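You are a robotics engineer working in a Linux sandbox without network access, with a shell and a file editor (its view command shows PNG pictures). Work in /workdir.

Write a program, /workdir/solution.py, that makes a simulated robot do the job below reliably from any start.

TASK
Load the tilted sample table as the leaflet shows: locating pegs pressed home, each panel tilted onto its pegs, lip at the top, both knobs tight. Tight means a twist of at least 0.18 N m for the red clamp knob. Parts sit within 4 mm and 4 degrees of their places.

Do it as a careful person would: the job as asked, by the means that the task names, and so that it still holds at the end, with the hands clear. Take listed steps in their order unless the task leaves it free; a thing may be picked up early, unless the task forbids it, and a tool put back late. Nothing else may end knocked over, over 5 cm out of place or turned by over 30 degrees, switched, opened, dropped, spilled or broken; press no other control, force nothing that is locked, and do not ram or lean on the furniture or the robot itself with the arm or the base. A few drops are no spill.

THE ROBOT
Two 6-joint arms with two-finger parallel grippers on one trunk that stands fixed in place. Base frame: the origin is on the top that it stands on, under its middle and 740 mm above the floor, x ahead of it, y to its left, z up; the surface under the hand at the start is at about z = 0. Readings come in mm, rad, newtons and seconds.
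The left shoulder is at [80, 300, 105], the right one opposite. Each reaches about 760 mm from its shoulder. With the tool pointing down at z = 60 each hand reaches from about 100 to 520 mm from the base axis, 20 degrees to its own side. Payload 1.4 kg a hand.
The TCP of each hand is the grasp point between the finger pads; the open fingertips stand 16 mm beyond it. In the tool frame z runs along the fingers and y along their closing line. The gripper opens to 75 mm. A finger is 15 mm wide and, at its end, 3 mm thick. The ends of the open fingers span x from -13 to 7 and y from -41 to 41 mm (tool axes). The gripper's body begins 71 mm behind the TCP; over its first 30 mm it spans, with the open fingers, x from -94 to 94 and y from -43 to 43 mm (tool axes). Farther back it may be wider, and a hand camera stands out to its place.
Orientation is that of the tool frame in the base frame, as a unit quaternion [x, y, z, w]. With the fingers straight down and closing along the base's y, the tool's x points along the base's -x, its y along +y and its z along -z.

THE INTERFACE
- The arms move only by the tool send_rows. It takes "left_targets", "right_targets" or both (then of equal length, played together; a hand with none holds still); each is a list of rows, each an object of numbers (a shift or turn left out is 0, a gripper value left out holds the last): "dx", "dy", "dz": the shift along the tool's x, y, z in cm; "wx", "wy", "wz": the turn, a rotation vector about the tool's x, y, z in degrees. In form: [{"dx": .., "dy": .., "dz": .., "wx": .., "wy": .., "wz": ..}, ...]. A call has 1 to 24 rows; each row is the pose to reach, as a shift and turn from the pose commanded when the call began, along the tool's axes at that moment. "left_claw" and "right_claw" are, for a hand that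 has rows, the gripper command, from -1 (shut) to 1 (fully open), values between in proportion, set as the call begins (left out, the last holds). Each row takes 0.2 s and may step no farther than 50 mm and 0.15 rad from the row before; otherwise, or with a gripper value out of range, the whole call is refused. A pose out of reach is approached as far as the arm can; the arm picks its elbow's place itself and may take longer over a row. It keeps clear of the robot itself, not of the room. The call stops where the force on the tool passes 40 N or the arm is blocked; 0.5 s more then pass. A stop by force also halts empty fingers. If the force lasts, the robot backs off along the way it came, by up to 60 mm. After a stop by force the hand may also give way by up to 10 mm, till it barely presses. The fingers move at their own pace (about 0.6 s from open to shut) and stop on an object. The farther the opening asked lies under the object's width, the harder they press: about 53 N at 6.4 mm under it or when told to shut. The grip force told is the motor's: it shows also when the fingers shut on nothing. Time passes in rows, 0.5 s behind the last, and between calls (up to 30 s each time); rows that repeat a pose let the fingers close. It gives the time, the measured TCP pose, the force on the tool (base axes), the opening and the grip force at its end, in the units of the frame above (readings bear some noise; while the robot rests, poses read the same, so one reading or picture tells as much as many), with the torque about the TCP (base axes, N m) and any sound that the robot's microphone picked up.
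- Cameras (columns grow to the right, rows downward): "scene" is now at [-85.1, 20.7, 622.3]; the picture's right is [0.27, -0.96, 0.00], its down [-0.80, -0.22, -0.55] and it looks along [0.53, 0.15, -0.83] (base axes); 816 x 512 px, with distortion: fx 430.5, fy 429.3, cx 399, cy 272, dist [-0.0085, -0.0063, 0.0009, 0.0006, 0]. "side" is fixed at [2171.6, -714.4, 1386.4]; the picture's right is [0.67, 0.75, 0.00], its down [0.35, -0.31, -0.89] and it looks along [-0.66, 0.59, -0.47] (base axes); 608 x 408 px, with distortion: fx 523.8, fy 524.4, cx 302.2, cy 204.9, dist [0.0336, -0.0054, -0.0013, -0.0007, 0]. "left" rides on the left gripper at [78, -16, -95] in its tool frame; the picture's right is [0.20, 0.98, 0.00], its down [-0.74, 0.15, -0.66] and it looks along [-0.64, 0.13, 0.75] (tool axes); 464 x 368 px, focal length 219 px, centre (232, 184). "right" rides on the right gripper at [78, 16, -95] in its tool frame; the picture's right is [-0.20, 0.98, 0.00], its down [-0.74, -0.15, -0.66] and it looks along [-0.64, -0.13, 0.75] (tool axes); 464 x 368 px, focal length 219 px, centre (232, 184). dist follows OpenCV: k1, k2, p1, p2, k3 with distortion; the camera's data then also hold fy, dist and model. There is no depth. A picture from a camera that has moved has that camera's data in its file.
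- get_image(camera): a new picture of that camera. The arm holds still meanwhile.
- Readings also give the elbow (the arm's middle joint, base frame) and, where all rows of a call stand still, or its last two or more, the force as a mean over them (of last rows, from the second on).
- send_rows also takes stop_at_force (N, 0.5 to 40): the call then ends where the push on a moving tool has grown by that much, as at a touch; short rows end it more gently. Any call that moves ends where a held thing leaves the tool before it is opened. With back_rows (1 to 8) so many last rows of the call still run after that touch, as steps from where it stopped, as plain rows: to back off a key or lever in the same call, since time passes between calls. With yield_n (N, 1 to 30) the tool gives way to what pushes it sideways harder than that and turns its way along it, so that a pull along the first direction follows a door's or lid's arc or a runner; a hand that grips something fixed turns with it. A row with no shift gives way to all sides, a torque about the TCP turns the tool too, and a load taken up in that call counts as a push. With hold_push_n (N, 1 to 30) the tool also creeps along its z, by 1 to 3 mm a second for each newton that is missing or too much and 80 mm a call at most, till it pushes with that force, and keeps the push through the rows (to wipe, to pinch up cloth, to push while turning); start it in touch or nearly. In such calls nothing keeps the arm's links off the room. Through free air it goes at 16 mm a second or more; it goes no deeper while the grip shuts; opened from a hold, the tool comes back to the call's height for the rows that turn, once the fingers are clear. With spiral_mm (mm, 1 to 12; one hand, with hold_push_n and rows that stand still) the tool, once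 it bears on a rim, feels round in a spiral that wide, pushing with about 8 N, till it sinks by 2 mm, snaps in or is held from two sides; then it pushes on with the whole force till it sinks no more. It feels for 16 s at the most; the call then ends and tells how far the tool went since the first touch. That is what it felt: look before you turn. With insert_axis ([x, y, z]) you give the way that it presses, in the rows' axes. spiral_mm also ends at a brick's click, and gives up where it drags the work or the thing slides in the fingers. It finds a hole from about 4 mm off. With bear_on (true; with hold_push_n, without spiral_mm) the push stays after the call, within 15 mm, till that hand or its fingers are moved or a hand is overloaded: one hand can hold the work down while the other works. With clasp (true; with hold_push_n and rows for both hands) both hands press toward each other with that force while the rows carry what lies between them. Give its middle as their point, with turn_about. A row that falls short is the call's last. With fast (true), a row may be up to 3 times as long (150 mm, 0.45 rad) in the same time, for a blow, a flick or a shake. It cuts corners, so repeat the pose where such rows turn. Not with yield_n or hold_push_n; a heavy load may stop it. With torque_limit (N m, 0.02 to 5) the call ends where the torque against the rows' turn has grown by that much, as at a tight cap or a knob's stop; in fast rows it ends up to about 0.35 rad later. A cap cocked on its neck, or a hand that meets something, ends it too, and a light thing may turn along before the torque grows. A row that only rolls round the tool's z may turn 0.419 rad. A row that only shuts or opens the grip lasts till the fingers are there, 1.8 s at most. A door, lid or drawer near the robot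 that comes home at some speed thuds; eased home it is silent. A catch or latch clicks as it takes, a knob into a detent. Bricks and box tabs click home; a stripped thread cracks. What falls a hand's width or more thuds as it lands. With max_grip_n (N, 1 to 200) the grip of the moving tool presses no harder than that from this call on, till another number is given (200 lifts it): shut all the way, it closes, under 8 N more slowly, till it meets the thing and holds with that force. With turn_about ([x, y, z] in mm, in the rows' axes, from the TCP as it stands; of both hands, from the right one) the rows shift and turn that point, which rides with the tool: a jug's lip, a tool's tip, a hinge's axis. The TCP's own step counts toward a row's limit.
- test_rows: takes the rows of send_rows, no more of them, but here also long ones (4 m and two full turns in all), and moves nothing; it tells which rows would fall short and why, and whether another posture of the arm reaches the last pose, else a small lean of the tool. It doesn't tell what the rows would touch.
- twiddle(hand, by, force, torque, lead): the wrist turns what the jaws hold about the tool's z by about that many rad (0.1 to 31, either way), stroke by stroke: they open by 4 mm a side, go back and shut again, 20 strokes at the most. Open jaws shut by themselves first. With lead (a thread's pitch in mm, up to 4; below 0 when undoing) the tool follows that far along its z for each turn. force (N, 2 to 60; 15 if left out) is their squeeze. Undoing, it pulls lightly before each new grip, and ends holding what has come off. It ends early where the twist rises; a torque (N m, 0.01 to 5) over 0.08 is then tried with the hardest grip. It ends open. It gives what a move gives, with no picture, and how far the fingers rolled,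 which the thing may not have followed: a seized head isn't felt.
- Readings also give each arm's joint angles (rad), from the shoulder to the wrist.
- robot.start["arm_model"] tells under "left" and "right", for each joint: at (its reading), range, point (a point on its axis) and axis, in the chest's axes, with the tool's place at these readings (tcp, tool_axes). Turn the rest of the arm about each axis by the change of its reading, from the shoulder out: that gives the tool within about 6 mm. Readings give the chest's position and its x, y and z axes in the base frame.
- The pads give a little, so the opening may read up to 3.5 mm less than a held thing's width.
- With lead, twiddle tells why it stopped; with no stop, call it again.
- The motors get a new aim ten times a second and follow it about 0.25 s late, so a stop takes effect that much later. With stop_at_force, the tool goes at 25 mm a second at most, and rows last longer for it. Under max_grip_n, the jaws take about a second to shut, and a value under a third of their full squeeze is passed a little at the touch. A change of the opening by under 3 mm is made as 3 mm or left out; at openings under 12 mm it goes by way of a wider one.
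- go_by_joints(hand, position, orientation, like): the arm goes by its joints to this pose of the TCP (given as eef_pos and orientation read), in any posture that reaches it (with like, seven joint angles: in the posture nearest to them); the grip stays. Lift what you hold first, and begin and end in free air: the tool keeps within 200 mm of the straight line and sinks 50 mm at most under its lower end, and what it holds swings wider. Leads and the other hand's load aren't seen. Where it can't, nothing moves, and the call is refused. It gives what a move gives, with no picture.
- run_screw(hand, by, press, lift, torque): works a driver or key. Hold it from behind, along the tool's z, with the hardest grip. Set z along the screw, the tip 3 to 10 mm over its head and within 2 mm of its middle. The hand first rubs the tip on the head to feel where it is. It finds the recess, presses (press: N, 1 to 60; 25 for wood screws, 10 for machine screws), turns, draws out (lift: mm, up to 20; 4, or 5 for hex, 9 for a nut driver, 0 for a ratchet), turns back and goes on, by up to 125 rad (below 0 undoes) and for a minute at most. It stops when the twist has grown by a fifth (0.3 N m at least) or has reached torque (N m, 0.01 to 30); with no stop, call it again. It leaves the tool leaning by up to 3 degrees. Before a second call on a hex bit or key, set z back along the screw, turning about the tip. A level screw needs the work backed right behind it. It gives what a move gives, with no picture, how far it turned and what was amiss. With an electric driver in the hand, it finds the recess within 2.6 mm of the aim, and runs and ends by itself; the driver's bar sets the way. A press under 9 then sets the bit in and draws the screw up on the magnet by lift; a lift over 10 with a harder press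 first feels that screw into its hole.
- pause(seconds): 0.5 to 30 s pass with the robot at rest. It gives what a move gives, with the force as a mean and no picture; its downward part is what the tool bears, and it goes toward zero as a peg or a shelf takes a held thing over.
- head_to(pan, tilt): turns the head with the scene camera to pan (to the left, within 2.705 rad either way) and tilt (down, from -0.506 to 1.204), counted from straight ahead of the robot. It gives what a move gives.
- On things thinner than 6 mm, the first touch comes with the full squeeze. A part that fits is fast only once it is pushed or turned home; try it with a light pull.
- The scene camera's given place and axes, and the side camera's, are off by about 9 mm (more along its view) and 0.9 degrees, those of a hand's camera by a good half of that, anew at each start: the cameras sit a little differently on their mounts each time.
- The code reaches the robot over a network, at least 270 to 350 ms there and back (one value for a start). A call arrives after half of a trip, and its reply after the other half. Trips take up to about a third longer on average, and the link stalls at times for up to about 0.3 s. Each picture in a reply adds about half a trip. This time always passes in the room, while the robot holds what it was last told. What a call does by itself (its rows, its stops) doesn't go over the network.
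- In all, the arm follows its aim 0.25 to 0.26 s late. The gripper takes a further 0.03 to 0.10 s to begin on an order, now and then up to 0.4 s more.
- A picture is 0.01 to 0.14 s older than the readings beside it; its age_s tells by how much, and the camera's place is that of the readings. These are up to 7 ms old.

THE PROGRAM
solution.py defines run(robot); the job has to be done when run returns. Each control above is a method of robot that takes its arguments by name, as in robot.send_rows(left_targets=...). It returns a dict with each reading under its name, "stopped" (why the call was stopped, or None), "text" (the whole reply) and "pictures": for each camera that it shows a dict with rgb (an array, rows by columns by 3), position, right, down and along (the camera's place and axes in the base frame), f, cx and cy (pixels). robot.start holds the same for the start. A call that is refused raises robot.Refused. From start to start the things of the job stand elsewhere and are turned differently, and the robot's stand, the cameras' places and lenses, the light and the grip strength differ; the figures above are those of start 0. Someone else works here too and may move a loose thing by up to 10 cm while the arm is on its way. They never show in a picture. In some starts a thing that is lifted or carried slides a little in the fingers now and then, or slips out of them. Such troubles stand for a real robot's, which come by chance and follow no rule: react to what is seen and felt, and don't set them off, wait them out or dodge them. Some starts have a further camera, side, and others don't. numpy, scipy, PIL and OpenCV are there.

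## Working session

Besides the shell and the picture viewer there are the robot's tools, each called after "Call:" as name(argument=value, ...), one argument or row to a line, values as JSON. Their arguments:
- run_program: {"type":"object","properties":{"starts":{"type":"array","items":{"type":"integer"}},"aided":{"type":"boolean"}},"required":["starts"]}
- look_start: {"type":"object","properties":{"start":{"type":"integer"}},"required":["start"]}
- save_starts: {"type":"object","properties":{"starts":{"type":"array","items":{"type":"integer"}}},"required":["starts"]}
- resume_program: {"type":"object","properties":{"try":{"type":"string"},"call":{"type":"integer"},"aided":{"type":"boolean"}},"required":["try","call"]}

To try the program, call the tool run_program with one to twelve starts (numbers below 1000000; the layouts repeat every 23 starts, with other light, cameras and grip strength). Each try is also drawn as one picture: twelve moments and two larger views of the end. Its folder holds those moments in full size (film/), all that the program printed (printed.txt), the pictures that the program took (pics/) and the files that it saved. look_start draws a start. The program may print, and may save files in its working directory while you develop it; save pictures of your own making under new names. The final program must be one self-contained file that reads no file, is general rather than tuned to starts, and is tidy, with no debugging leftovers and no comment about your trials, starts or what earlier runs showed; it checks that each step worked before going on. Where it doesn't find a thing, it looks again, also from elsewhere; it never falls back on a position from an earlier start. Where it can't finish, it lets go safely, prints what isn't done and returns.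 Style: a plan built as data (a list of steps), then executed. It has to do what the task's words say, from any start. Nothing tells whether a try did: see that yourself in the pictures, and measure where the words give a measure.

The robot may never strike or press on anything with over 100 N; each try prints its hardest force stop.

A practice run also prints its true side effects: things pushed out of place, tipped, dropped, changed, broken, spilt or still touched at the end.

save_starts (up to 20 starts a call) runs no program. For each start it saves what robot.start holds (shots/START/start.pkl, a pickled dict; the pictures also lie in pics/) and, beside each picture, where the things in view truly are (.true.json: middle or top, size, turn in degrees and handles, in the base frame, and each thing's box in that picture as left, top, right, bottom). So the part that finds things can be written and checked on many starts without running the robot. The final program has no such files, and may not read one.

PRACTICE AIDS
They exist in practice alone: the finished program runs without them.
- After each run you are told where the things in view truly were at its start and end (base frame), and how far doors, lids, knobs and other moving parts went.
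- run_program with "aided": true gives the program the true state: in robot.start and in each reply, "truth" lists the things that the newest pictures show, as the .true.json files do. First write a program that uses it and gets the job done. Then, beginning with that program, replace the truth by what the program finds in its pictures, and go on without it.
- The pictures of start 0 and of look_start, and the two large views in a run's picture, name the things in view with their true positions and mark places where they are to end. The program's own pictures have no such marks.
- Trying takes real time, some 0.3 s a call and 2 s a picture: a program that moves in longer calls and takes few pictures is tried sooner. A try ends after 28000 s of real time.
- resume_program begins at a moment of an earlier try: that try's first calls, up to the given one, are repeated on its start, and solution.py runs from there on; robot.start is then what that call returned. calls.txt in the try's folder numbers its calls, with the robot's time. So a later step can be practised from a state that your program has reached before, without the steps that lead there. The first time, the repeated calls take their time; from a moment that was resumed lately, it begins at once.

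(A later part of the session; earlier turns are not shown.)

```bash
cd /workdir && cat src/c_camera.py src/d_table.py
```

```text
# ---------------------------------------------------------------- the hand cameras

MOUNT_DOUBT = np.array([4.5, 4.5, 4.5, 0.007, 0.007, 0.007])


def camera_pose(picture):
    u, _, v = np.linalg.svd(np.c_[picture['right'], picture['down'], picture['along']])
    return frame(u @ v, picture['position'])


def finger_outline(side, opening):
    """Points around one finger, in the tool frame."""
    profile = [(6, 16, 3), (-6, 16, 3), (6, -45, 25), (-55, -35, 20), (-92, -50, 25), (6, -60, 27)]
    return np.array([(x, side * (opening / 2 + out), z) for x, z, thick in profile for out in (0, thick)])


@dataclass
class Edges:
    """Points on the outlines of a thing, each with the way its edge runs.

    Seen from the camera the thing lies to the left of that way. The contrast is
    1 where it is darker than what lies beside it, -1 where brighter, 0 where unknown.
    """
    points: np.ndarray
    runs: np.ndarray
    contrast: np.ndarray

    @staticmethod
    def join(parts):
        return Edges(*(np.concatenate([getattr(part, name) for part in parts])
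                       for name in ('points', 'runs', 'contrast')))

    @staticmethod
    def line(start, end, count, contrast=0):
        start, end = np.asarray(start, float), np.asarray(end, float)
        share = 0.08 + 0.84 * (np.arange(count)[:, None] + 0.5) / count
        return Edges(start + share * (end - start), np.tile(unit(end - start), (count, 1)), np.full(count, contrast))

    @staticmethod
    def rings(centres, radius, count, contrast=0):
        rim = circle(1, count=count)
        points = (np.asarray(centres, float)[:, None] + radius * rim).reshape(-1, 3)
        return Edges(points, np.tile(np.cross([0, 0, 1], rim), (len(centres), 1)), np.full(len(points), contrast))

    def only(self, keep):
        return Edges(self.points[keep], self.runs[keep], self.contrast[keep])


@dataclass
class Fit:
    """A pose found from edges, how well they fix it, and how many of them agree."""
    pose: np.ndarray
    information: np.ndarray
    agreeing: int
    share: float
    support: float = 0.0    # the agreeing edges, counted by their strength


class View:
    """One picture of a hand camera."""

    def __init__(self, arm):
        picture = arm.cell.robot.get_image(camera=arm.hand)['pictures'][arm.hand]
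        self.arm, self.heading, self.opening = arm, arm.heading, arm.width()
        self.rgb = cv2.GaussianBlur(np.asarray(picture['rgb'], np.float32), (0, 0), 0.6)
        self.focal, self.centre = picture['f'], np.array([picture['cx'], picture['cy']])
        self.read = solve_joints(arm.hand, camera_pose(picture) @ inv(arm.told_mount))
        self.free = np.ones(self.rgb.shape[:2], np.uint8)
        for side in (-1, 1):
            self.cover(carry(self.tool(), finger_outline(side, self.opening)), 6 if arm.sightings else 20)
        self.cover(carry(self.tool(), corners([-94, -60, -72], [9, 60, -58])), 6)

    def tool(self):
        return self.arm.pose(self.read + self.arm.misreading(self.read, self.heading))

    def camera(self):
        return self.tool() @ self.arm.mount

    def flatten(self, seen):
        return seen[..., :2] / np.maximum(seen[..., 2:], 1) * self.focal + self.centre

    def project(self, points):
        return self.flatten(carry(inv(self.camera()), points))

    def rays(self, pixels):
        pixels = (np.asarray(pixels, float) - self.centre) / self.focal
        return np.concatenate([pixels, np.ones_like(pixels[..., :1])], -1) @ self.camera()[:3, :3].T

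    def on_level(self, pixels, height):
        """Where the rays through pixels meet a level plane."""
        eye, rays = place(self.camera()), self.rays(pixels)
        return eye + rays * (height - eye[Z]) / np.minimum(rays[..., Z:], -1e-3)

    def silhouette(self, points, margin=0):
        """The mask of the convex body around points."""
        seen = carry(inv(self.camera()), points)
        mask = np.zeros(self.free.shape, np.uint8)
        if (seen[:, Z] > 5).sum() > 2:
            hull = cv2.convexHull(np.round(self.flatten(seen[seen[:, Z] > 5])).astype(np.int32))
            cv2.fillConvexPoly(mask, hull, 1)
            if margin:
                cv2.polylines(mask, [hull], True, 1, 2 * margin)
        return mask

    def cover(self, points, margin=3):
        self.free = self.free & (1 - self.silhouette(points, margin))

    def hide(self, thing, outer):
        """Leave out what a thing fills, whose pose is given in an outer frame."""
        for part in BOXES[thing.kind]:
            self.cover(carry(outer @ thing.pose, corners(*part)), 2)

    def sample(self, image, pixels):
        return cv2.remap(image, pixels[..., 0].astype(np.float32), pixels[..., 1].astype(np.float32),
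                         cv2.INTER_LINEAR, borderMode=cv2.BORDER_REPLICATE)

    def shows(self, pixels, free=None):
        free = self.free if free is None else free
        inside = np.all((pixels > 3) & (pixels < np.array(free.shape[::-1]) - 4), -1)
        column, row = np.moveaxis(np.where(inside[..., None], pixels, 0).astype(int), -1, 0)
        return inside & (free[row, column] > 0)

    def seek_edges(self, image, pixels, normals, contrast, reach):
        """Along each normal, the offset of the likeliest edge and its strength."""
        steps = np.arange(-reach - 1.5, reach + 1.6, 0.5)
        profile = np.atleast_3d(self.sample(image, pixels[:, None] + normals[:, None] * steps[:, None]))
        slope = (profile[:, 4:] + profile[:, 3:-1] - profile[:, 1:-3] - profile[:, :-4]) / 3
        steps, grey = steps[2:-2], slope.mean(-1)
        any_change = np.sqrt((slope ** 2).mean(-1) + 2 * ((slope - grey[..., None]) ** 2).mean(-1))
        strength = np.where(contrast[:, None] == 0, any_change, grey * contrast[:, None])
        peak = (strength[:, 1:-1] >= strength[:, 2:]) & (strength[:, 1:-1] >= strength[:, :-2])
        merit = np.sqrt(np.maximum(strength, 0)) * np.exp(-0.5 * (steps / reach) ** 2)
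        best, each = np.argmax(merit[:, 1:-1] * peak, 1) + 1, np.arange(len(pixels))
        before, at, after = (strength[each, best + k] for k in (-1, 0, 1))
        offset = steps[best] + 0.5 * np.clip(0.5 * (before - after) / np.minimum(before - 2 * at + after, -1e-3), -0.5, 0.5)
        return offset, np.where(peak[each, best - 1], at, 0)

    def fit(self, edges_of, pose, doubt, reaches=(6, 4, 3, 2, 2), image=None, free=None):
        """Move a pose, as far as its doubt allows, till the thing's edges lie on those in the picture."""
        image = self.rgb if image is None else image
        camera = self.camera()
        first = seen = inv(camera) @ pose
        prior = np.diag(1 / np.asarray(doubt, float) ** 2)
        for reach in reaches:
            edges = edges_of(place(inv(seen)))
            points = carry(seen, edges.points)
            edges = edges.only((points[:, Z] > 20) & self.shows(self.flatten(points), free))
            if len(edges.points) < 6:
                return Fit(pose, np.zeros((6, 6)), 0, 0.0)
            pixels = self.flatten(carry(seen, edges.points))
            runs = unit(self.flatten(carry(seen, edges.points + 0.1 * edges.runs)) - pixels)
            normals = np.c_[-runs[:, 1], runs[:, 0]]
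            offset, strength = self.seek_edges(image, pixels, normals, edges.contrast, reach)
            found = pixels + normals * offset[:, None]
            for _ in range(4):
                points = carry(seen, edges.points)
                misfit = ((found - self.flatten(points)) * normals).sum(-1)
                slope = np.c_[normals, -(normals * points[:, :2]).sum(-1) / points[:, Z]] * self.focal / points[:, Z:]
                slope = slope @ seen[:3, :3]
                slope = np.c_[slope, np.cross(edges.points, slope)]
                weight = (strength > 3) * np.clip(strength / 15, 0, 1) / (1 + (misfit / (0.25 * reach)) ** 2)
                information = slope.T @ (slope * weight[:, None])
                pull = slope.T @ (weight * misfit) - prior @ to_vector(inv(first) @ seen)
                seen = seen @ from_vector(np.linalg.solve(information + prior, pull))
        agree = (strength > 3) & (np.abs(misfit) < 1)
        return Fit(camera @ seen, information, int(agree.sum()), float(agree.mean()),
                   float((np.clip(strength / 12, 0, 1) / (1 + (misfit / 0.6) ** 2)).sum()))


def viewpoint(arm, points, distance, toward, roll=None, aside=(0.0, 0.0), gap=30):
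    """A free posture from which the camera sees the points, about along a direction."""
    points = np.atleast_2d(points)
    yaw, pitch, rolls, far = grid(np.arange(-180, 180, 15) * DEG, np.arange(0, 75, 7) * DEG,
                                  np.arange(-180, 180, 15) * DEG, distance * np.array([0.85, 1, 1.15]))
    tools = pointing(yaw, pitch, rolls)
    cameras = tools @ arm.mount
    sight = cameras[:, :3, :3] @ unit(np.array([aside[0], aside[1] - 0.45, 1]))
    astray = np.arccos(np.clip(sight @ unit(np.asarray(toward, float)), -1, 1))
    tools[:, :3, 3] = points.mean(0) - sight * far[:, None] - place(cameras)
    joints = arm.solve(tools)
    seen = carry(inv(tools @ arm.mount), points)
    across, down = np.moveaxis(seen[..., :2] / np.maximum(seen[..., 2:], 1), -1, 0)
    shown = (np.abs(across) < 0.97) & (down > -0.78) & (down < np.maximum(-0.15, 0.8 * np.abs(across) - 0.45))
    cost = (4 * astray + 3 * np.abs(np.log(far / distance)) - 5 * shown.mean(-1) + 0.3 * np.abs(joints[:, 4] - np.pi / 2)
            + 0.15 * norm((joints - arm.joints()) * JOINT_COST, axis=-1))
    if roll is not None:
        cost += 1.2 * np.abs(joints[:, 5] - roll)
    return first_free(arm, joints, cost, gap)


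def first_free(arm, joints, cost, gap, **options):
    """The cheapest of the postures that is within reach and keeps the gap."""
    order = np.flatnonzero(leeway(joints) > 0.05)
    order = order[np.argsort(cost[order])]
    for start in range(0, min(len(order), 1200), 40):
        batch = joints[order[start:start + 40]]
        free = arm.clearance(batch, **options) >= gap
        if free.any():
            return batch[free.argmax()]
    raise Setback(f'no free posture for the {arm.hand} arm')


# ---------------------------------------------------------------- the sample table
# Its frame lies on the plate, in the middle of the row of holes: x runs along the row
# to the robot's right, y up the slope, z out of the plate.

TILT = 47.3 * DEG
ROW_HEIGHT = 63.0
SLOT_PITCH = 126.0
HOLES = np.array([-156.8, -94.9, -31, 31, 94.9, 156.8])
HOLE_RADIUS = 3.85
RAILS = SLOT_PITCH * np.array([-1.5, -0.5, 0.5, 1.5])
RAIL_SPANS = ((17.7, 60.2), (119.8, 158.0))
RAIL_FOOT, RAIL_TOP, RAIL_HEIGHT = 5.5, 3.9, 5.5
PLATE = np.array([[-196.4, -18.1], [196.4, 176.2]])
STUDS = np.array([[-SLOT_PITCH / 2, 90], [SLOT_PITCH / 2, 90]])
STUD_RADIUS, STUD = 4.0, 10.0


def table_pose(x, y, yaw):
    return shift(x, y, ROW_HEIGHT) @ turn(Z, yaw - np.pi / 2) @ turn(X, TILT)


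def table_edges(eye):
    parts = [Edges.rings(np.c_[HOLES, 0 * HOLES, 0 * HOLES], HOLE_RADIUS, 12, 1)]
    (left, low), (right, high) = PLATE
    outline = [(left, low, 0), (right, low, 0), (right, high, 0), (left, high, 0)]
    parts += [Edges.line(outline[k], outline[(k + 1) % 4], count) for k, count in enumerate((40, 16, 30, 16))]
    for x, (low, high) in itertools.product(RAILS, RAIL_SPANS):
        base, top = (np.array([(x - half, low, z), (x + half, low, z), (x + half, high, z), (x - half, high, z)])
                     for half, z in ((RAIL_FOOT, 0), (RAIL_TOP, RAIL_HEIGHT)))
        for k, count in enumerate((2, 6, 2, 6)):
            following = (k + 1) % 4
            flank_shows = np.cross(base[following] - base[k], top[k] - base[k]) @ (eye - base[k]) > 0
            rim = base if flank_shows and count == 6 else top
            parts.append(Edges.line(rim[k], rim[following], count, -1))
    return Edges.join(parts)


def table_marks():
    """The holes, then the middles of the rails."""
    return np.array([(x, 0, 0) for x in HOLES] + [(x, np.mean(span), 0) for x in RAILS for span in RAIL_SPANS])


def spot_table(view, guess, reach):
    """A rough pose of the bare table, from the pattern of its dark holes and bright rails."""
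    cell = 1.5
    xs, ys = np.arange(-410 - reach[0], 410 + reach[0], cell), np.arange(-70 - reach[1], 240 + reach[1], cell)
    pixels = view.project(carry(guess, np.dstack([*np.meshgrid(xs, ys), np.ones((len(ys), len(xs)))])))
    shown = view.shows(pixels)
    grey = cv2.GaussianBlur(np.log(view.sample(view.rgb.mean(-1), pixels) + 12), (0, 0), 1)
    closed = [cv2.morphologyEx(grey, cv2.MORPH_CLOSE, np.ones(shape)) for shape in ((1, 11), (11, 1))]
    holes = np.clip((np.minimum(*closed) - grey) / 0.5, 0, 1)
    rails = np.clip(cv2.blur(cv2.morphologyEx(grey, cv2.MORPH_TOPHAT, np.ones((1, 15))), (3, 17)) / 0.3, 0, 1)
    holes, rails = (cv2.GaussianBlur(cv2.dilate(marks * shown, np.ones((5, 5))), (0, 0), 1.5) for marks in (holes, rails))
    bare = cv2.blur(-(is_bench(view.sample(view.rgb, pixels)) & shown).astype(np.float32), (9, 9))
    points = table_marks()
    marks = [(rails if y else holes, x, y) for x, y, _ in points]
    against = [(bare, x, y) for x in np.linspace(-170, 170, 5) for y in (10, 90)]
    against += [(-0.5 * rails, side * 2.5 * SLOT_PITCH, np.mean(span)) for side in (-1, 1) for span in RAIL_SPANS]
    columns, rows = (int(2 * span / cell) - 4 for span in reach)
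    best = (-np.inf, None)
    sizes = 1 + np.linspace(-1, 1, 11) * (0.05 + reach[1] / 600)
    for angle, size, taller in zip(*grid(np.arange(-9, 9.1, 1.5) * DEG, sizes, [0.92, 0.96, 1, 1.04, 1.08])):
        warp, score = turn(Z, angle)[:2, :2] @ np.diag([size, size * taller]), 0
        for image, x, y in marks + against:
            column, row = np.round((warp @ [x, y] - reach - [xs[0], ys[0]]) / cell).astype(int)
            score = score + image[row:row + rows, column:column + columns]
        row, column = np.unravel_index(score.argmax(), score.shape)
        if score[row, column] > best[0]:
            best = (score[row, column], warp, np.array([column, row]) * cell - reach)
    found = view.project(carry(guess, np.c_[points[:, :2] @ best[1].T + best[2], points[:, 2]]))
    inward = inv(view.camera()) @ guess @ shift(*best[2])
    step = least_squares(lambda step: np.r_[(view.flatten(carry(inward @ from_vector(step), points)) - found).ravel(),
                                            step[:3] / 50, step[3:] / 0.05],
                         np.zeros(6), x_scale=[1, 1, 1, 0.005, 0.005, 0.005]).x
    return view.camera() @ inward @ from_vector(step)


def is_bench(rgb):
    red, green, blue = np.moveaxis(rgb + 4, -1, 0)
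    return (green > 1.22 * red) & (green > 1.05 * blue)


@dataclass
class Sighting:
    """The table as a camera saw it, with the readings of the moment."""
    read: np.ndarray
    heading: np.ndarray
    seen: np.ndarray
    weights: np.ndarray

    @staticmethod
    def of(view, fit):
        seen = inv(view.camera()) @ fit.pose
        scatter = inv(fit.information / 3 + np.diag([1e-4] * 3 + [1] * 3))
        lever = np.eye(6)
        lever[:3, 3:] = np.cross(np.eye(3), place(inv(seen)))
        scatter += lever @ np.diag([0.25] * 3 + [0.0012] * 3) ** 2 @ lever.T
        return Sighting(view.read, view.heading, seen, np.linalg.cholesky(inv(scatter)).T)


def calibrate(cell):
    """Fit the table's place and the errors of the arms and their cameras to all sightings."""
    arms = [arm for arm in cell.arms if arm.sightings]
    scale = np.r_[ERROR_DOUBT.ravel(), STAND_DOUBT, MOUNT_DOUBT]

    def adopt(values):
        cell.table_place = values[:3] * [100, 100, 0.1]
        for arm, own in zip(arms, values[3:].reshape(len(arms), -1) * scale):
            arm.errors = USUAL_ERRORS + own[:18].reshape(3, 6)
            arm.stand = USUAL_STAND + own[18:24]
            arm.mount = arm.told_mount @ from_vector(own[24:])

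    def misfits(arm):
        read, heading, seen, weights = (np.array([getattr(each, name) for each in arm.sightings])
                                        for name in ('read', 'heading', 'seen', 'weights'))
        off = inv(arm.pose(read + arm.misreading(read, heading)) @ arm.mount @ seen) @ cell.table()
        off = np.c_[place(off), Rotation.from_matrix(off[:, :3, :3]).as_rotvec()]
        return np.einsum('nij,nj->ni', weights, off)

    def residuals(values):
        adopt(values)
        tamed = [off / (1 + (off ** 2).sum(-1, keepdims=True) / 60) ** 0.4 for off in map(misfits, arms)]
        return np.r_[np.concatenate(tamed).ravel(), values[3:], values[2]]

    start = [np.r_[(arm.errors - USUAL_ERRORS).ravel(), arm.stand - USUAL_STAND,
                   to_vector(inv(arm.told_mount) @ arm.mount)] / scale for arm in arms]
    adopt(least_squares(residuals, np.r_[cell.table_place / [100, 100, 0.1], np.concatenate(start)], max_nfev=25).x)
    return {arm.hand: norm(misfits(arm), axis=-1) for arm in arms}
```

```bash
cd /workdir && cat src/d_things.py src/e_cell.py
```

```text
# ---------------------------------------------------------------- the loose things
# A panel's frame lies on the middle of its sheet, with y toward the lip; the block's on the
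# middle of its top. A peg's lies under its head and a knob's under its flange, with z up the axis.

PANEL = np.array([55.0, 75.0])
SHEET, LIP, REST_HEIGHT = 2.0, 20.0, 30.0
PANEL_HOLES = np.c_[tuple(grid(np.arange(-2, 3) * 16.0, np.arange(-3, 4) * 16.0, [0.0]))]
BLOCK, BLOCK_HEIGHT = np.array([78.0, 50.0]), 20.0
BLOCK_HOLES = np.c_[tuple(grid([-52.0, 0, 52], [-27.0, 27], [0.0]))]
HEAD_RADIUS, HEAD, PIN_RADIUS, PIN = 10.0, 24.0, 3.5, 14.0
CAP_RADIUS, CAP_FOOT, KNOB, FLANGE_RADIUS = 15.0, 11.0, 26.0, 20.0
LEAFLET_LEAN = 25 * DEG
PANELS = ('gold', 'black', 'silver')
HEAD_BODY = np.vstack([circle(HEAD_RADIUS), circle(HEAD_RADIUS, HEAD - 2), circle(HEAD_RADIUS - 2, HEAD)])
PIN_BODY = np.vstack([circle(PIN_RADIUS, 0, 8), circle(PIN_RADIUS, -PIN, 8)])
CAP_BODY = np.vstack([circle(CAP_RADIUS, CAP_FOOT), circle(CAP_RADIUS, KNOB - 1), circle(CAP_RADIUS - 1, KNOB)])
FLAT_DOUBT = [20, 20, 5, 0.02, 0.02, 0.2]
BOXES = {'peg': [([-10, -10, 0], [10, 10, HEAD]), ([-4, -4, -PIN], [4, 4, 0])],
         'knob': [([-14, -14, 0], [14, 14, KNOB]), ([-19, -19, 0], [19, 19, 4])],
         'block': [([*-BLOCK, -BLOCK_HEIGHT], [*BLOCK, 0])],
         **{name: [([*-PANEL, -SHEET], [*PANEL, 0]), ([-PANEL[X], PANEL[Y] - SHEET, 0], [*PANEL, LIP])] for name in PANELS}}
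BALLS = {'peg': np.vstack([balls([0, 0, 7], [0, 0, 17], 11, 2), balls([0, 0, -3], [0, 0, -11], 4, 2)]),
         'knob': np.vstack([[0, 0, 16, 16], np.c_[circle(17, 3, 10), np.full(10, 4)]]),
         'panel': np.vstack([balls([-52, y, z], [52, y, z], 3, 9)
                             for y, z in [(y, -1) for y in np.linspace(-72, 72, 11)] + [(74, 17)]])}
REST_BOX = ([-45, -55, -SHEET - REST_HEIGHT], [45, 55, -SHEET])


@dataclass(eq=False)
class Thing:
    kind: str
    pose: np.ndarray
    seen_from: float = np.inf

    def extent(self):
        return np.vstack([corners(*part) for part in BOXES[self.kind]])

    def body(self):
        return carry(self.pose, self.extent())

    def balls(self):
        own = BALLS.get(self.kind, BALLS['panel'])
        return np.c_[carry(self.pose, own[:, :3]), own[:, 3]]

    def middle(self):
        return carry(self.pose, [0, 0, {'peg': HEAD / 2, 'knob': KNOB - 8}.get(self.kind, 0)])

    def upright(self):
        return self.pose[Z, Z] > 0.7


def contour(body, contrast=0, count=48):
    """The edges of a convex body, as a function of the eye's place."""
    def edges(eye):
        back = unit(eye - body.mean(0))
        across = unit(np.cross(back, [0.3, 0.5, 0.8]))
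        rays = body - eye
        flat = rays @ np.c_[across, np.cross(back, across)] / -(rays @ back)[:, None]
        ring = cv2.convexHull(flat.astype(np.float32), returnPoints=False).ravel()
        ring = np.r_[ring, ring[0]]
        along = np.r_[0, np.cumsum(norm(np.diff(flat[ring], axis=0), axis=-1))]
        at = (np.arange(count) + 0.5) * along[-1] / count
        points = np.c_[tuple(np.interp(at, along, column) for column in body[ring].T)]
        return Edges(points, unit(np.diff(body[ring], axis=0))[np.searchsorted(along, at) - 1], np.full(count, contrast))
    return edges


def panel_outline(eye):
    (x, y), inner = PANEL, PANEL[Y] - SHEET
    top, low = (y if eye[Z] > LIP else inner), (0 if eye[Y] > -y else -SHEET)
    parts = [Edges.line([-x, -y, low], [x, -y, low], 20)]
    for side in (-1, 1):
        z = -SHEET if side * eye[X] > x else 0
        parts += [Edges.line([side * x, -y, z], [side * x, inner, z], 24), Edges.line([side * x, y, 0], [side * x, y, LIP], 4)]
    parts.append(Edges.line([x, top, LIP], [-x, top, LIP], 20))
    foot_y, foot_z = (inner, 0) if eye[Y] < y else (y, -SHEET)
    return Edges.join(parts + [Edges.line([x, foot_y, foot_z], [-x, foot_y, foot_z], 14)])


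def panel_edges(eye):
    return Edges.join([panel_outline(eye), Edges.rings(PANEL_HOLES, 4.0, 8)])


block_outline = contour(corners(*BOXES['block'][0]), 0, 100)


def block_edges(eye):
    return Edges.join([block_outline(eye), Edges.rings(BLOCK_HOLES, 4.0, 8, 1)])


def colours(view):
    """Masks of the bench and of what is dark, pale, gold or red against it."""
    bench = is_bench(view.rgb)
    sample = view.rgb[bench & (view.free > 0)]
    shade = np.median(sample, 0) if len(sample) > 500 else np.array([80.0, 125, 95])
    red, green, blue = np.moveaxis(view.rgb + 3, -1, 0)
    is_red = (red > 1.6 * green) & (red > 1.35 * blue) & (blue > 0.62 * green) & (red > 0.7 * shade[0])
    gold = (green > 1.45 * blue) & (red > 1.05 * green) & ~is_red
    plain = ~(bench | gold | is_red)
    return {'bench': bench, 'gold': gold, 'knob': is_red,
            'black': ~bench & (green < 0.75 * shade[1]) & ~is_red, 'silver': plain & (red > 1.35 * shade[0])}


def spot_slab(view, mask, free, height, half):
    """Level poses at which a rectangle fills the mask, the best first."""
    cell, eye = 3.0, place(view.camera())
    xs, ys = (eye[axis] + np.arange(-420, 420, cell) for axis in (X, Y))
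    pixels = view.project(np.dstack([*np.meshgrid(xs, ys), np.full((len(ys), len(xs)), height)]))
    shown = view.shows(pixels, free) & (view.rays(pixels)[..., Z] < 0)
    votes = (2 * view.sample(mask.astype(np.float32), pixels) - 1) * shown
    offsets = np.dstack(np.meshgrid(*[np.arange(-37, 38) * cell] * 2))
    scores, yaws = [], np.arange(0, np.pi, 5 * DEG)
    for yaw in yaws:
        beyond = (np.abs(offsets @ turn(Z, yaw)[:2, :2]) - half).max(-1)
        inside, around = beyond < -1, (beyond > 3) & (beyond < 16)
        scores.append(cv2.filter2D(votes.astype(np.float32), -1, 0.65 * inside / inside.sum() - 0.35 * around / around.sum(),
                                   borderType=cv2.BORDER_CONSTANT))
    best, which = np.max(scores, 0), np.argmax(scores, 0)
    for _ in range(3):
        row, column = np.unravel_index(best.argmax(), best.shape)
        if best[row, column] < 0.4:
            return
        yield shift(xs[column], ys[row], height) @ turn(Z, yaws[which[row, column]])
        cv2.circle(best, (int(column), int(row)), 25, -1, -1)


def fit_panel(view, pose, free, doubt=FLAT_DOUBT):
    """Fit a panel, minding that its holes also match when taken a row off."""
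    best = view.fit(panel_edges, pose, doubt, (7, 5, 3, 2), free=free)
    for _ in range(3):
        steps = circle(16, count=4) if best.share > 0.6 else circle(8, count=6)
        rivals = [view.fit(panel_edges, best.pose @ shift(*step), doubt, (5, 3, 2), free=free) for step in steps]
        rival = max(rivals, key=lambda fit: fit.support)
        if rival.support <= best.support + 2:
            break
        best = rival
    return view.fit(panel_edges, best.pose, doubt, (2, 2), free=free)


def panel_guesses(view, kind, masks, free):
    """Where a panel was last seen, then where its colour shows, on a rest or on the bench."""
    yield from (panel.pose for panel in view.arm.cell.loose(kind))
    for height in (REST_HEIGHT + SHEET, SHEET):
        for pose in spot_slab(view, masks[kind], free, height, PANEL):
            yield view.fit(panel_outline, pose @ turn(Z, np.pi * (pose[X, Y] < 0)), [20, 20, 1, 0.005, 0.005, 0.1],
                           (8, 5), free=free).pose


def find_panel(view, kind, masks, free):
    for guess in panel_guesses(view, kind, masks, free):
        fit = fit_panel(view, guess, free)
        turned = view.fit(panel_edges, fit.pose @ turn(Z, np.pi), FLAT_DOUBT, (2, 2), free=free)
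        fit = turned if turned.support > fit.support + 8 else fit
        if fit.agreeing > 140 and fit.share > 0.65 and abs(fit.pose[Z, 3] - guess[Z, 3]) < 14:
            return [Thing(kind, fit.pose)]
    return []


def find_block(view, masks, free):
    for pose in spot_slab(view, masks['black'], free, BLOCK_HEIGHT, BLOCK):
        rough = view.fit(block_outline, pose, [20, 20, 2, 0.01, 0.01, 0.2], (8, 5, 3), free=free)
        fit = view.fit(block_edges, rough.pose, FLAT_DOUBT, (4, 3, 2, 2), free=free)
        top = view.silhouette(carry(fit.pose, corners([-60, -40, 0], [60, 40, 0]))) & free
        if fit.agreeing > 50 and fit.share > 0.55 and masks['gold'][top > 0].sum() < 0.01 * top.sum():
            return [Thing('block', fit.pose)]
    return []


def round_blobs(view, mask, free, height, radius):
    """The middles of the patches of a mask that are as thick as a round thing on the bench would be."""
    mask = cv2.morphologyEx(mask.astype(np.uint8), cv2.MORPH_CLOSE, np.ones((3, 3))) & free
    depth = cv2.GaussianBlur(cv2.distanceTransform(mask, cv2.DIST_L2, 5), (0, 0), 1.5)
    rows, columns = np.nonzero((depth > 2.5) & (depth == cv2.dilate(depth, np.ones((7, 7)))))
    found = []
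    for pixel in sorted(zip(columns, rows), key=lambda pixel: -depth[pixel[::-1]]):
        point = view.on_level(pixel, height)
        distance = carry(inv(view.camera()), point)[Z]
        size = (depth[pixel[::-1]] + 1) * distance / view.focal / radius
        if distance < 480 and 0.6 < size < 1.6 and all(norm(point - other) > 1.7 * radius for _, other in found):
            found.append((np.array(pixel, float), point))
    return found


def overlap(view, body, mask, free):
    """How well a body's silhouette fits a mask: 1 where it is filled and nothing lies around it."""
    inside, around = view.silhouette(body), view.silhouette(body, 4)
    around = (around - inside) & free
    return (mask[(inside & free) > 0].sum() / max(inside.sum(), 1)
            - mask[around > 0].sum() / max(around.sum(), 1))


def stands_out(view, body, ground, free):
    """Whether most of what lies around a body is ground."""
    around = (view.silhouette(body, 12) - view.silhouette(body, 4)) & free
    return ground[around > 0].sum() > 0.5 * around.sum()


def find_knobs(view, masks, free):
    redness = view.rgb[..., 0] - view.rgb[..., 1]
    knobs = []
    for _, point in round_blobs(view, masks['knob'], free, KNOB - 8, CAP_RADIUS):
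        fit = view.fit(contour(CAP_BODY, -1), shift(*point[:2]), [20, 20, 2, 1e-3, 1e-3, 1e-3], image=redness, free=free)
        cap = carry(fit.pose, np.vstack([CAP_BODY, circle(FLANGE_RADIUS)]))
        if (fit.agreeing > 26 and overlap(view, carry(fit.pose, CAP_BODY), masks['knob'], free) > 0.55
                and stands_out(view, cap, masks['bench'] | masks['black'], free)):
            knobs.append(Thing('knob', fit.pose))
    return knobs


def lying(point, heading):
    """A peg on its side, with the middle of its head at a point and the head toward a heading."""
    return shift(*point) @ turn(Z, heading) @ turn(Y, np.pi / 2) @ shift(z=-HEAD / 2)


def find_pegs(view, masks, free, block):
    pale, redness, pegs = masks['silver'], view.rgb[..., 0], []
    holes = [] if block is None else carry(block.pose, BLOCK_HOLES)
    for pixel, point in round_blobs(view, pale, free, HEAD_RADIUS, HEAD_RADIUS):
        raised = view.on_level(pixel, BLOCK_HEIGHT + HEAD / 2)
        if any(norm((raised - hole)[:2]) < 14 for hole in holes):
            fit = view.fit(contour(HEAD_BODY, -1), shift(*raised[:2], BLOCK_HEIGHT), [20, 20, 2, 1e-3, 1e-3, 1e-3],
                           image=redness, free=free)
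        else:
            poses = [lying(point, heading) for heading in np.arange(0, np.pi, 12 * DEG)]
            pose = max(poses, key=lambda each: overlap(view, carry(each, HEAD_BODY), pale, free))
            fits = [view.fit(contour(HEAD_BODY, -1), lying(point, np.arctan2(*pose[1::-1, Z]) + angle),
                             [2, 20, 20, 0.3, 1e-3, 1e-3], image=redness, free=free) for angle in (0, np.pi)]
            fit = max(fits, key=lambda each: pin_evidence(view, each.pose, masks) + 0.5 * each.share)
        peg = Thing('peg', fit.pose)
        head = carry(fit.pose, HEAD_BODY)
        if (fit.agreeing > 26 and overlap(view, head, pale, free) > 0.45
                and stands_out(view, head, masks['black' if peg.upright() else 'bench'] | masks['bench'], free)
                and all(norm(peg.middle() - other.middle()) > 15 for other in pegs)):
            pegs.append(peg)
    return pegs


def pin_evidence(view, pose, masks):
    """The share of the pin's place that differs from the bench, where the head does not hide it."""
    shown = view.silhouette(carry(pose, PIN_BODY)) & (1 - view.silhouette(carry(pose, HEAD_BODY), 1))
    around = view.silhouette(carry(pose, PIN_BODY), 5) & (1 - view.silhouette(carry(pose, HEAD_BODY), 2)) & (1 - shown)
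    if not shown.any() or not around.any():
        return 0.3
    difference = norm(view.rgb[shown > 0] - np.median(view.rgb[around > 0], 0), axis=-1)
    return (np.clip(difference / 50, 0, 1).sum() + 0.3 * 6) / (shown.sum() + 6)


def find_leaflet(view, free):
    """How far ahead the foot of the leaflet's board lies, where the view shows it."""
    xs, ys = np.arange(480, 760, 4.0), np.arange(240, 600, 6.0)
    pixels = view.project(np.dstack([*np.meshgrid(xs, ys), np.zeros((len(ys), len(xs)))]))
    masks, shown = colours(view), view.shows(pixels, free)
    pale, bench = (((view.sample(masks[name].astype(np.float32), pixels) > 0.5) & shown) for name in ('silver', 'bench'))
    edge = pale[:, 3:-1] & pale[:, 4:] & bench[:, :-4]
    feet = xs[2 + edge.argmax(1)[edge.any(1)]]
    if len(feet) >= 8 and norm(place(view.camera())[:2] - [np.median(feet), 420]) < 350:
        return float(np.percentile(feet, 10))


def uncovered(view, but=None):
    """The part of a view that the fixtures do not fill."""
    free = view.free.copy()
    for name, (inward, half) in view.arm.cell.fixtures():
        if name != but:
            free &= 1 - view.silhouette(carry(inv(inward), corners(-half, half)), 3)
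    return free


def find_things(view, free):
    """All that lies on the bench in the free part of a view."""
    cell, masks = view.arm.cell, colours(view)
    found = [thing for kind in PANELS if kind not in cell.loaded for thing in find_panel(view, kind, masks, free)]
    rest = free.copy()
    for thing in found:
        rest &= 1 - view.silhouette(thing.body(), 2)
    found += find_block(view, masks, rest & (1 - cv2.dilate(masks['silver'].astype(np.uint8), np.ones((3, 3)))))
    knobs = find_knobs(view, masks, rest)
    for knob in knobs:
        rest &= 1 - view.silhouette(carry(knob.pose, np.vstack([CAP_BODY, circle(FLANGE_RADIUS, 2)])), 1)
    block = next((thing for thing in found + cell.things if thing.kind == 'block'), None)
    return found + knobs + find_pegs(view, masks, rest, block)


# ---------------------------------------------------------------- the work cell

class Cell:
    """The robot and all that it knows of its bench."""

    def __init__(self, robot):
        self.robot, self.reading = robot, robot.start
        self.chance = np.random.default_rng(0)
        self.left, self.right = self.arms = [Arm(self, hand) for hand in ('left', 'right')]
        self.table_place = None    # x, y and yaw
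        self.leaflet_front = None
        self.things = []           # what lies loose on the bench
        self.rests = {}            # the pose of each panel where it lay on its rest
        self.loaded = {}           # what is on the table, with its pose there
        self.lost_at = (300, 0)    # where a thing last went missing

    def call(self, control, **arguments):
        self.reading = getattr(self.robot, control)(**arguments)
        return self.reading

    def other(self, arm):
        return self.right if arm is self.left else self.left

    def table(self):
        return table_pose(*self.table_place)

    def fixtures(self):
        yield 'mast', box(np.eye(4), [-170, -75, 0], [10, 75, 800])
        for arm in self.arms:
            yield arm.hand, box(shift(*foot(arm.hand)), [-50, -50, 0], [50, 50, 110])
        if self.table_place is not None:
            yield 'table', box(self.table(), [*PLATE[0], -12], [*PLATE[1], 6])
            level = self.table() @ turn(X, -TILT)
            for side in (-1, 1):
                yield 'table', box(level, [side * 169 - 26, -12, -ROW_HEIGHT], [side * 169 + 26, 150, 8 - ROW_HEIGHT])
                yield 'table', box(self.table(), [side * 169 - 10, 0, -60], [side * 169 + 10, 150, 0])
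        if self.leaflet_front is not None:
            yield 'leaflet', box(shift(self.leaflet_front) @ turn(Y, LEAFLET_LEAN), [0, 190, 0], [100, 820, 300])
        for name, thing in self.loaded.items():
            for part in BOXES[thing.kind]:
                yield name, box(self.table() @ thing.pose, *part)

    def obstacles(self):
        yield from self.fixtures()
        for pose in self.rests.values():
            yield 'rest', box(pose, *REST_BOX)
        for thing in self.things:
            for part in BOXES[thing.kind]:
                yield thing, box(thing.pose, *part)

    def loose(self, kind):
        return [thing for thing in self.things if thing.kind == kind]


def park(arm):
    """Bring an arm up and aside, out of the other's way."""
    posture = np.array([-0.7, -0.55, 1.75, 1.15, np.pi / 2, 0])
    if np.abs(arm.joints() - posture).max() > 0.1:
        arm.go(posture)


def sight_table(cell, view, reach=None):
    """Find the table in a view and, where it shows well, learn from it."""
    guess = cell.table() if reach is None else spot_table(view, cell.table(), np.array(reach))
    fit = view.fit(table_edges, guess, [30] * 3 + [0.1] * 3, (8, 6, 4, 3, 2, 2))
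    if fit.agreeing < 70 or fit.share < 0.7:
        return False
    view.arm.sightings.append(Sighting.of(view, fit))
    cell.misfits = calibrate(cell)
    return True


TABLE_VIEWS = [  # distance, bearing and dip of the line of sight, roll of the wrist, place in the picture
    (330, 0, 50, None, (0, 0)), (240, -25, 55, -80, (0.1, 0)), (200, 10, 35, -30, (-0.2, 0)),
    (270, -35, 30, 0, (0.3, -0.1)), (210, 0, 65, 30, (0, 0)), (250, 10, 45, 85, (0, -0.1)),
    (190, -30, 40, 60, (0, 0.1)), (300, -10, 55, 10, (-0.2, 0))]


def line_of_sight(bearing, dip):
    return np.array([np.cos(bearing) * np.cos(dip), np.sin(bearing) * np.cos(dip), -np.sin(dip)])


def study_table(cell, hand):
    """Look at the table from many sides, to learn its place and the arm's errors."""
    arm = getattr(cell, hand)
    park(cell.other(arm))
    if cell.table_place is None:
        cell.table_place = np.array([350.0, 100, 0])
        arm.go(viewpoint(arm, carry(cell.table(), table_marks() * [1.5, 1, 1]), 420, line_of_sight(0, 50 * DEG)))
        sight_table(cell, View(arm), (170, 70))
    for k, (distance, bearing, dip, roll, aside) in enumerate(TABLE_VIEWS):
        marks = table_marks()
        marks = marks[SIDE[hand] * marks[:, X] > 130 - 1.1 * distance]
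        toward = line_of_sight(-SIDE[hand] * bearing * DEG, dip * DEG)
        arm.go(viewpoint(arm, carry(cell.table(), marks), distance, toward, roll and roll * DEG, aside))
        sight_table(cell, View(arm), [(50, 50), (40, 40), (20, 20), None][min(len(arm.sightings), 3)])


def look(arm):
    """Take a picture, bring what is known of the loose things up to date and give those seen."""
    cell, view = arm.cell, View(arm)
    cell.leaflet_front = find_leaflet(view, uncovered(view, 'leaflet')) or cell.leaflet_front
    free = uncovered(view)
    found = find_things(view, free)
    eye, seen = place(view.camera()), []
    for new in found:
        new.seen_from = norm(new.middle() - eye)
        same = [old for old in cell.loose(new.kind) if old not in seen and
                (new.kind not in ('peg', 'knob') or norm(old.middle() - new.middle()) < 18)]
        old = min(same, key=lambda old: norm(old.middle() - new.middle()), default=None)
        if old is None:
            cell.things.append(new)
        elif new.seen_from < max(old.seen_from, 260) or norm(old.middle() - new.middle()) > 12:
            old.pose, old.seen_from = new.pose, new.seen_from
        seen.append(old or new)
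        if new.kind in PANELS and new.pose[Z, 3] > REST_HEIGHT / 2:
            cell.rests[new.kind] = seen[-1].pose
    pale, bench = colours(view)['silver'], is_bench(view.rgb)
    for old in cell.things[:]:
        pixel = view.project(old.middle())
        if old not in seen and norm(old.middle() - eye) < 400 and view.shows(pixel, free):
            column, row = pixel.astype(int)
            patch = (~pale if old.kind == 'peg' else bench)[row - 3:row + 4, column - 3:column + 4]
            if patch.mean() > 0.7:
                cell.things.remove(old)
                cell.lost_at = old.middle()[:2]
    return seen


def look_at(arm, point, distance=290, swing=0.0):
    """Look down at a point on the bench."""
    park(arm.cell.other(arm))
    bearing = np.arctan2(*(point - foot(arm.hand))[1::-1]) + swing
    arm.go(viewpoint(arm, point, distance, line_of_sight(bearing, 66 * DEG)), FULL_OPENING)
    return look(arm)


SURVEY = {'left': [(200, 200), (220, 380), (140, 470), (430, 450), (520, 400)],
          'right': [(130, -90), (280, -20), (280, -220), (230, -400), (430, -400), (450, -190), (580, -150), (600, -370)]}


def survey(cell, hand):
    """Look over an arm's side of the bench."""
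    for x, y in SURVEY[hand]:
        look_at(getattr(cell, hand), np.array([x, y, 15.0]))


STOCK = {'block': 1, 'peg': 6, 'knob': 2, **dict.fromkeys(PANELS, 1)}


def missing(cell, kinds=STOCK):
    """The kinds of which fewer are accounted for than the job has."""
    known = cell.things + list(cell.loaded.values()) + [arm.held for arm in cell.arms if arm.held]
    return [kind for kind in kinds if sum(thing.kind == kind for thing in known) < STOCK[kind]]


def search(cell, found, looks=None):
    """Look over the bench, outward from where a thing went missing and from two sides, till found() holds."""
    spots = np.c_[tuple(grid(np.arange(130, 700, 130.0), np.arange(-520, 600, 130.0)))]
    spots = np.vstack([cell.lost_at, spots[np.argsort(norm(spots - cell.lost_at, axis=-1))]])
    for (swing, distance), (x, y) in itertools.product(((0.5, 290), (-0.8, 240)), spots[:looks]):
        if found():
            return
        try:
            look_at(cell.left if y > 60 else cell.right, np.array([x, y, 15.0]), distance, swing)
        except Setback:
            continue


def take_stock(cell):
    """Search on for whatever the survey has not shown."""
    search(cell, lambda: not missing(cell))


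def fetchable(cell, kind):
    """The loose things of a kind, after a search for any that has gone missing."""
    search(cell, lambda: not missing(cell, [kind]), 4)
    search(cell, lambda: cell.loose(kind))
    if not cell.loose(kind):
        raise Setback(f'no {kind} is to be found')
    return cell.loose(kind)
```

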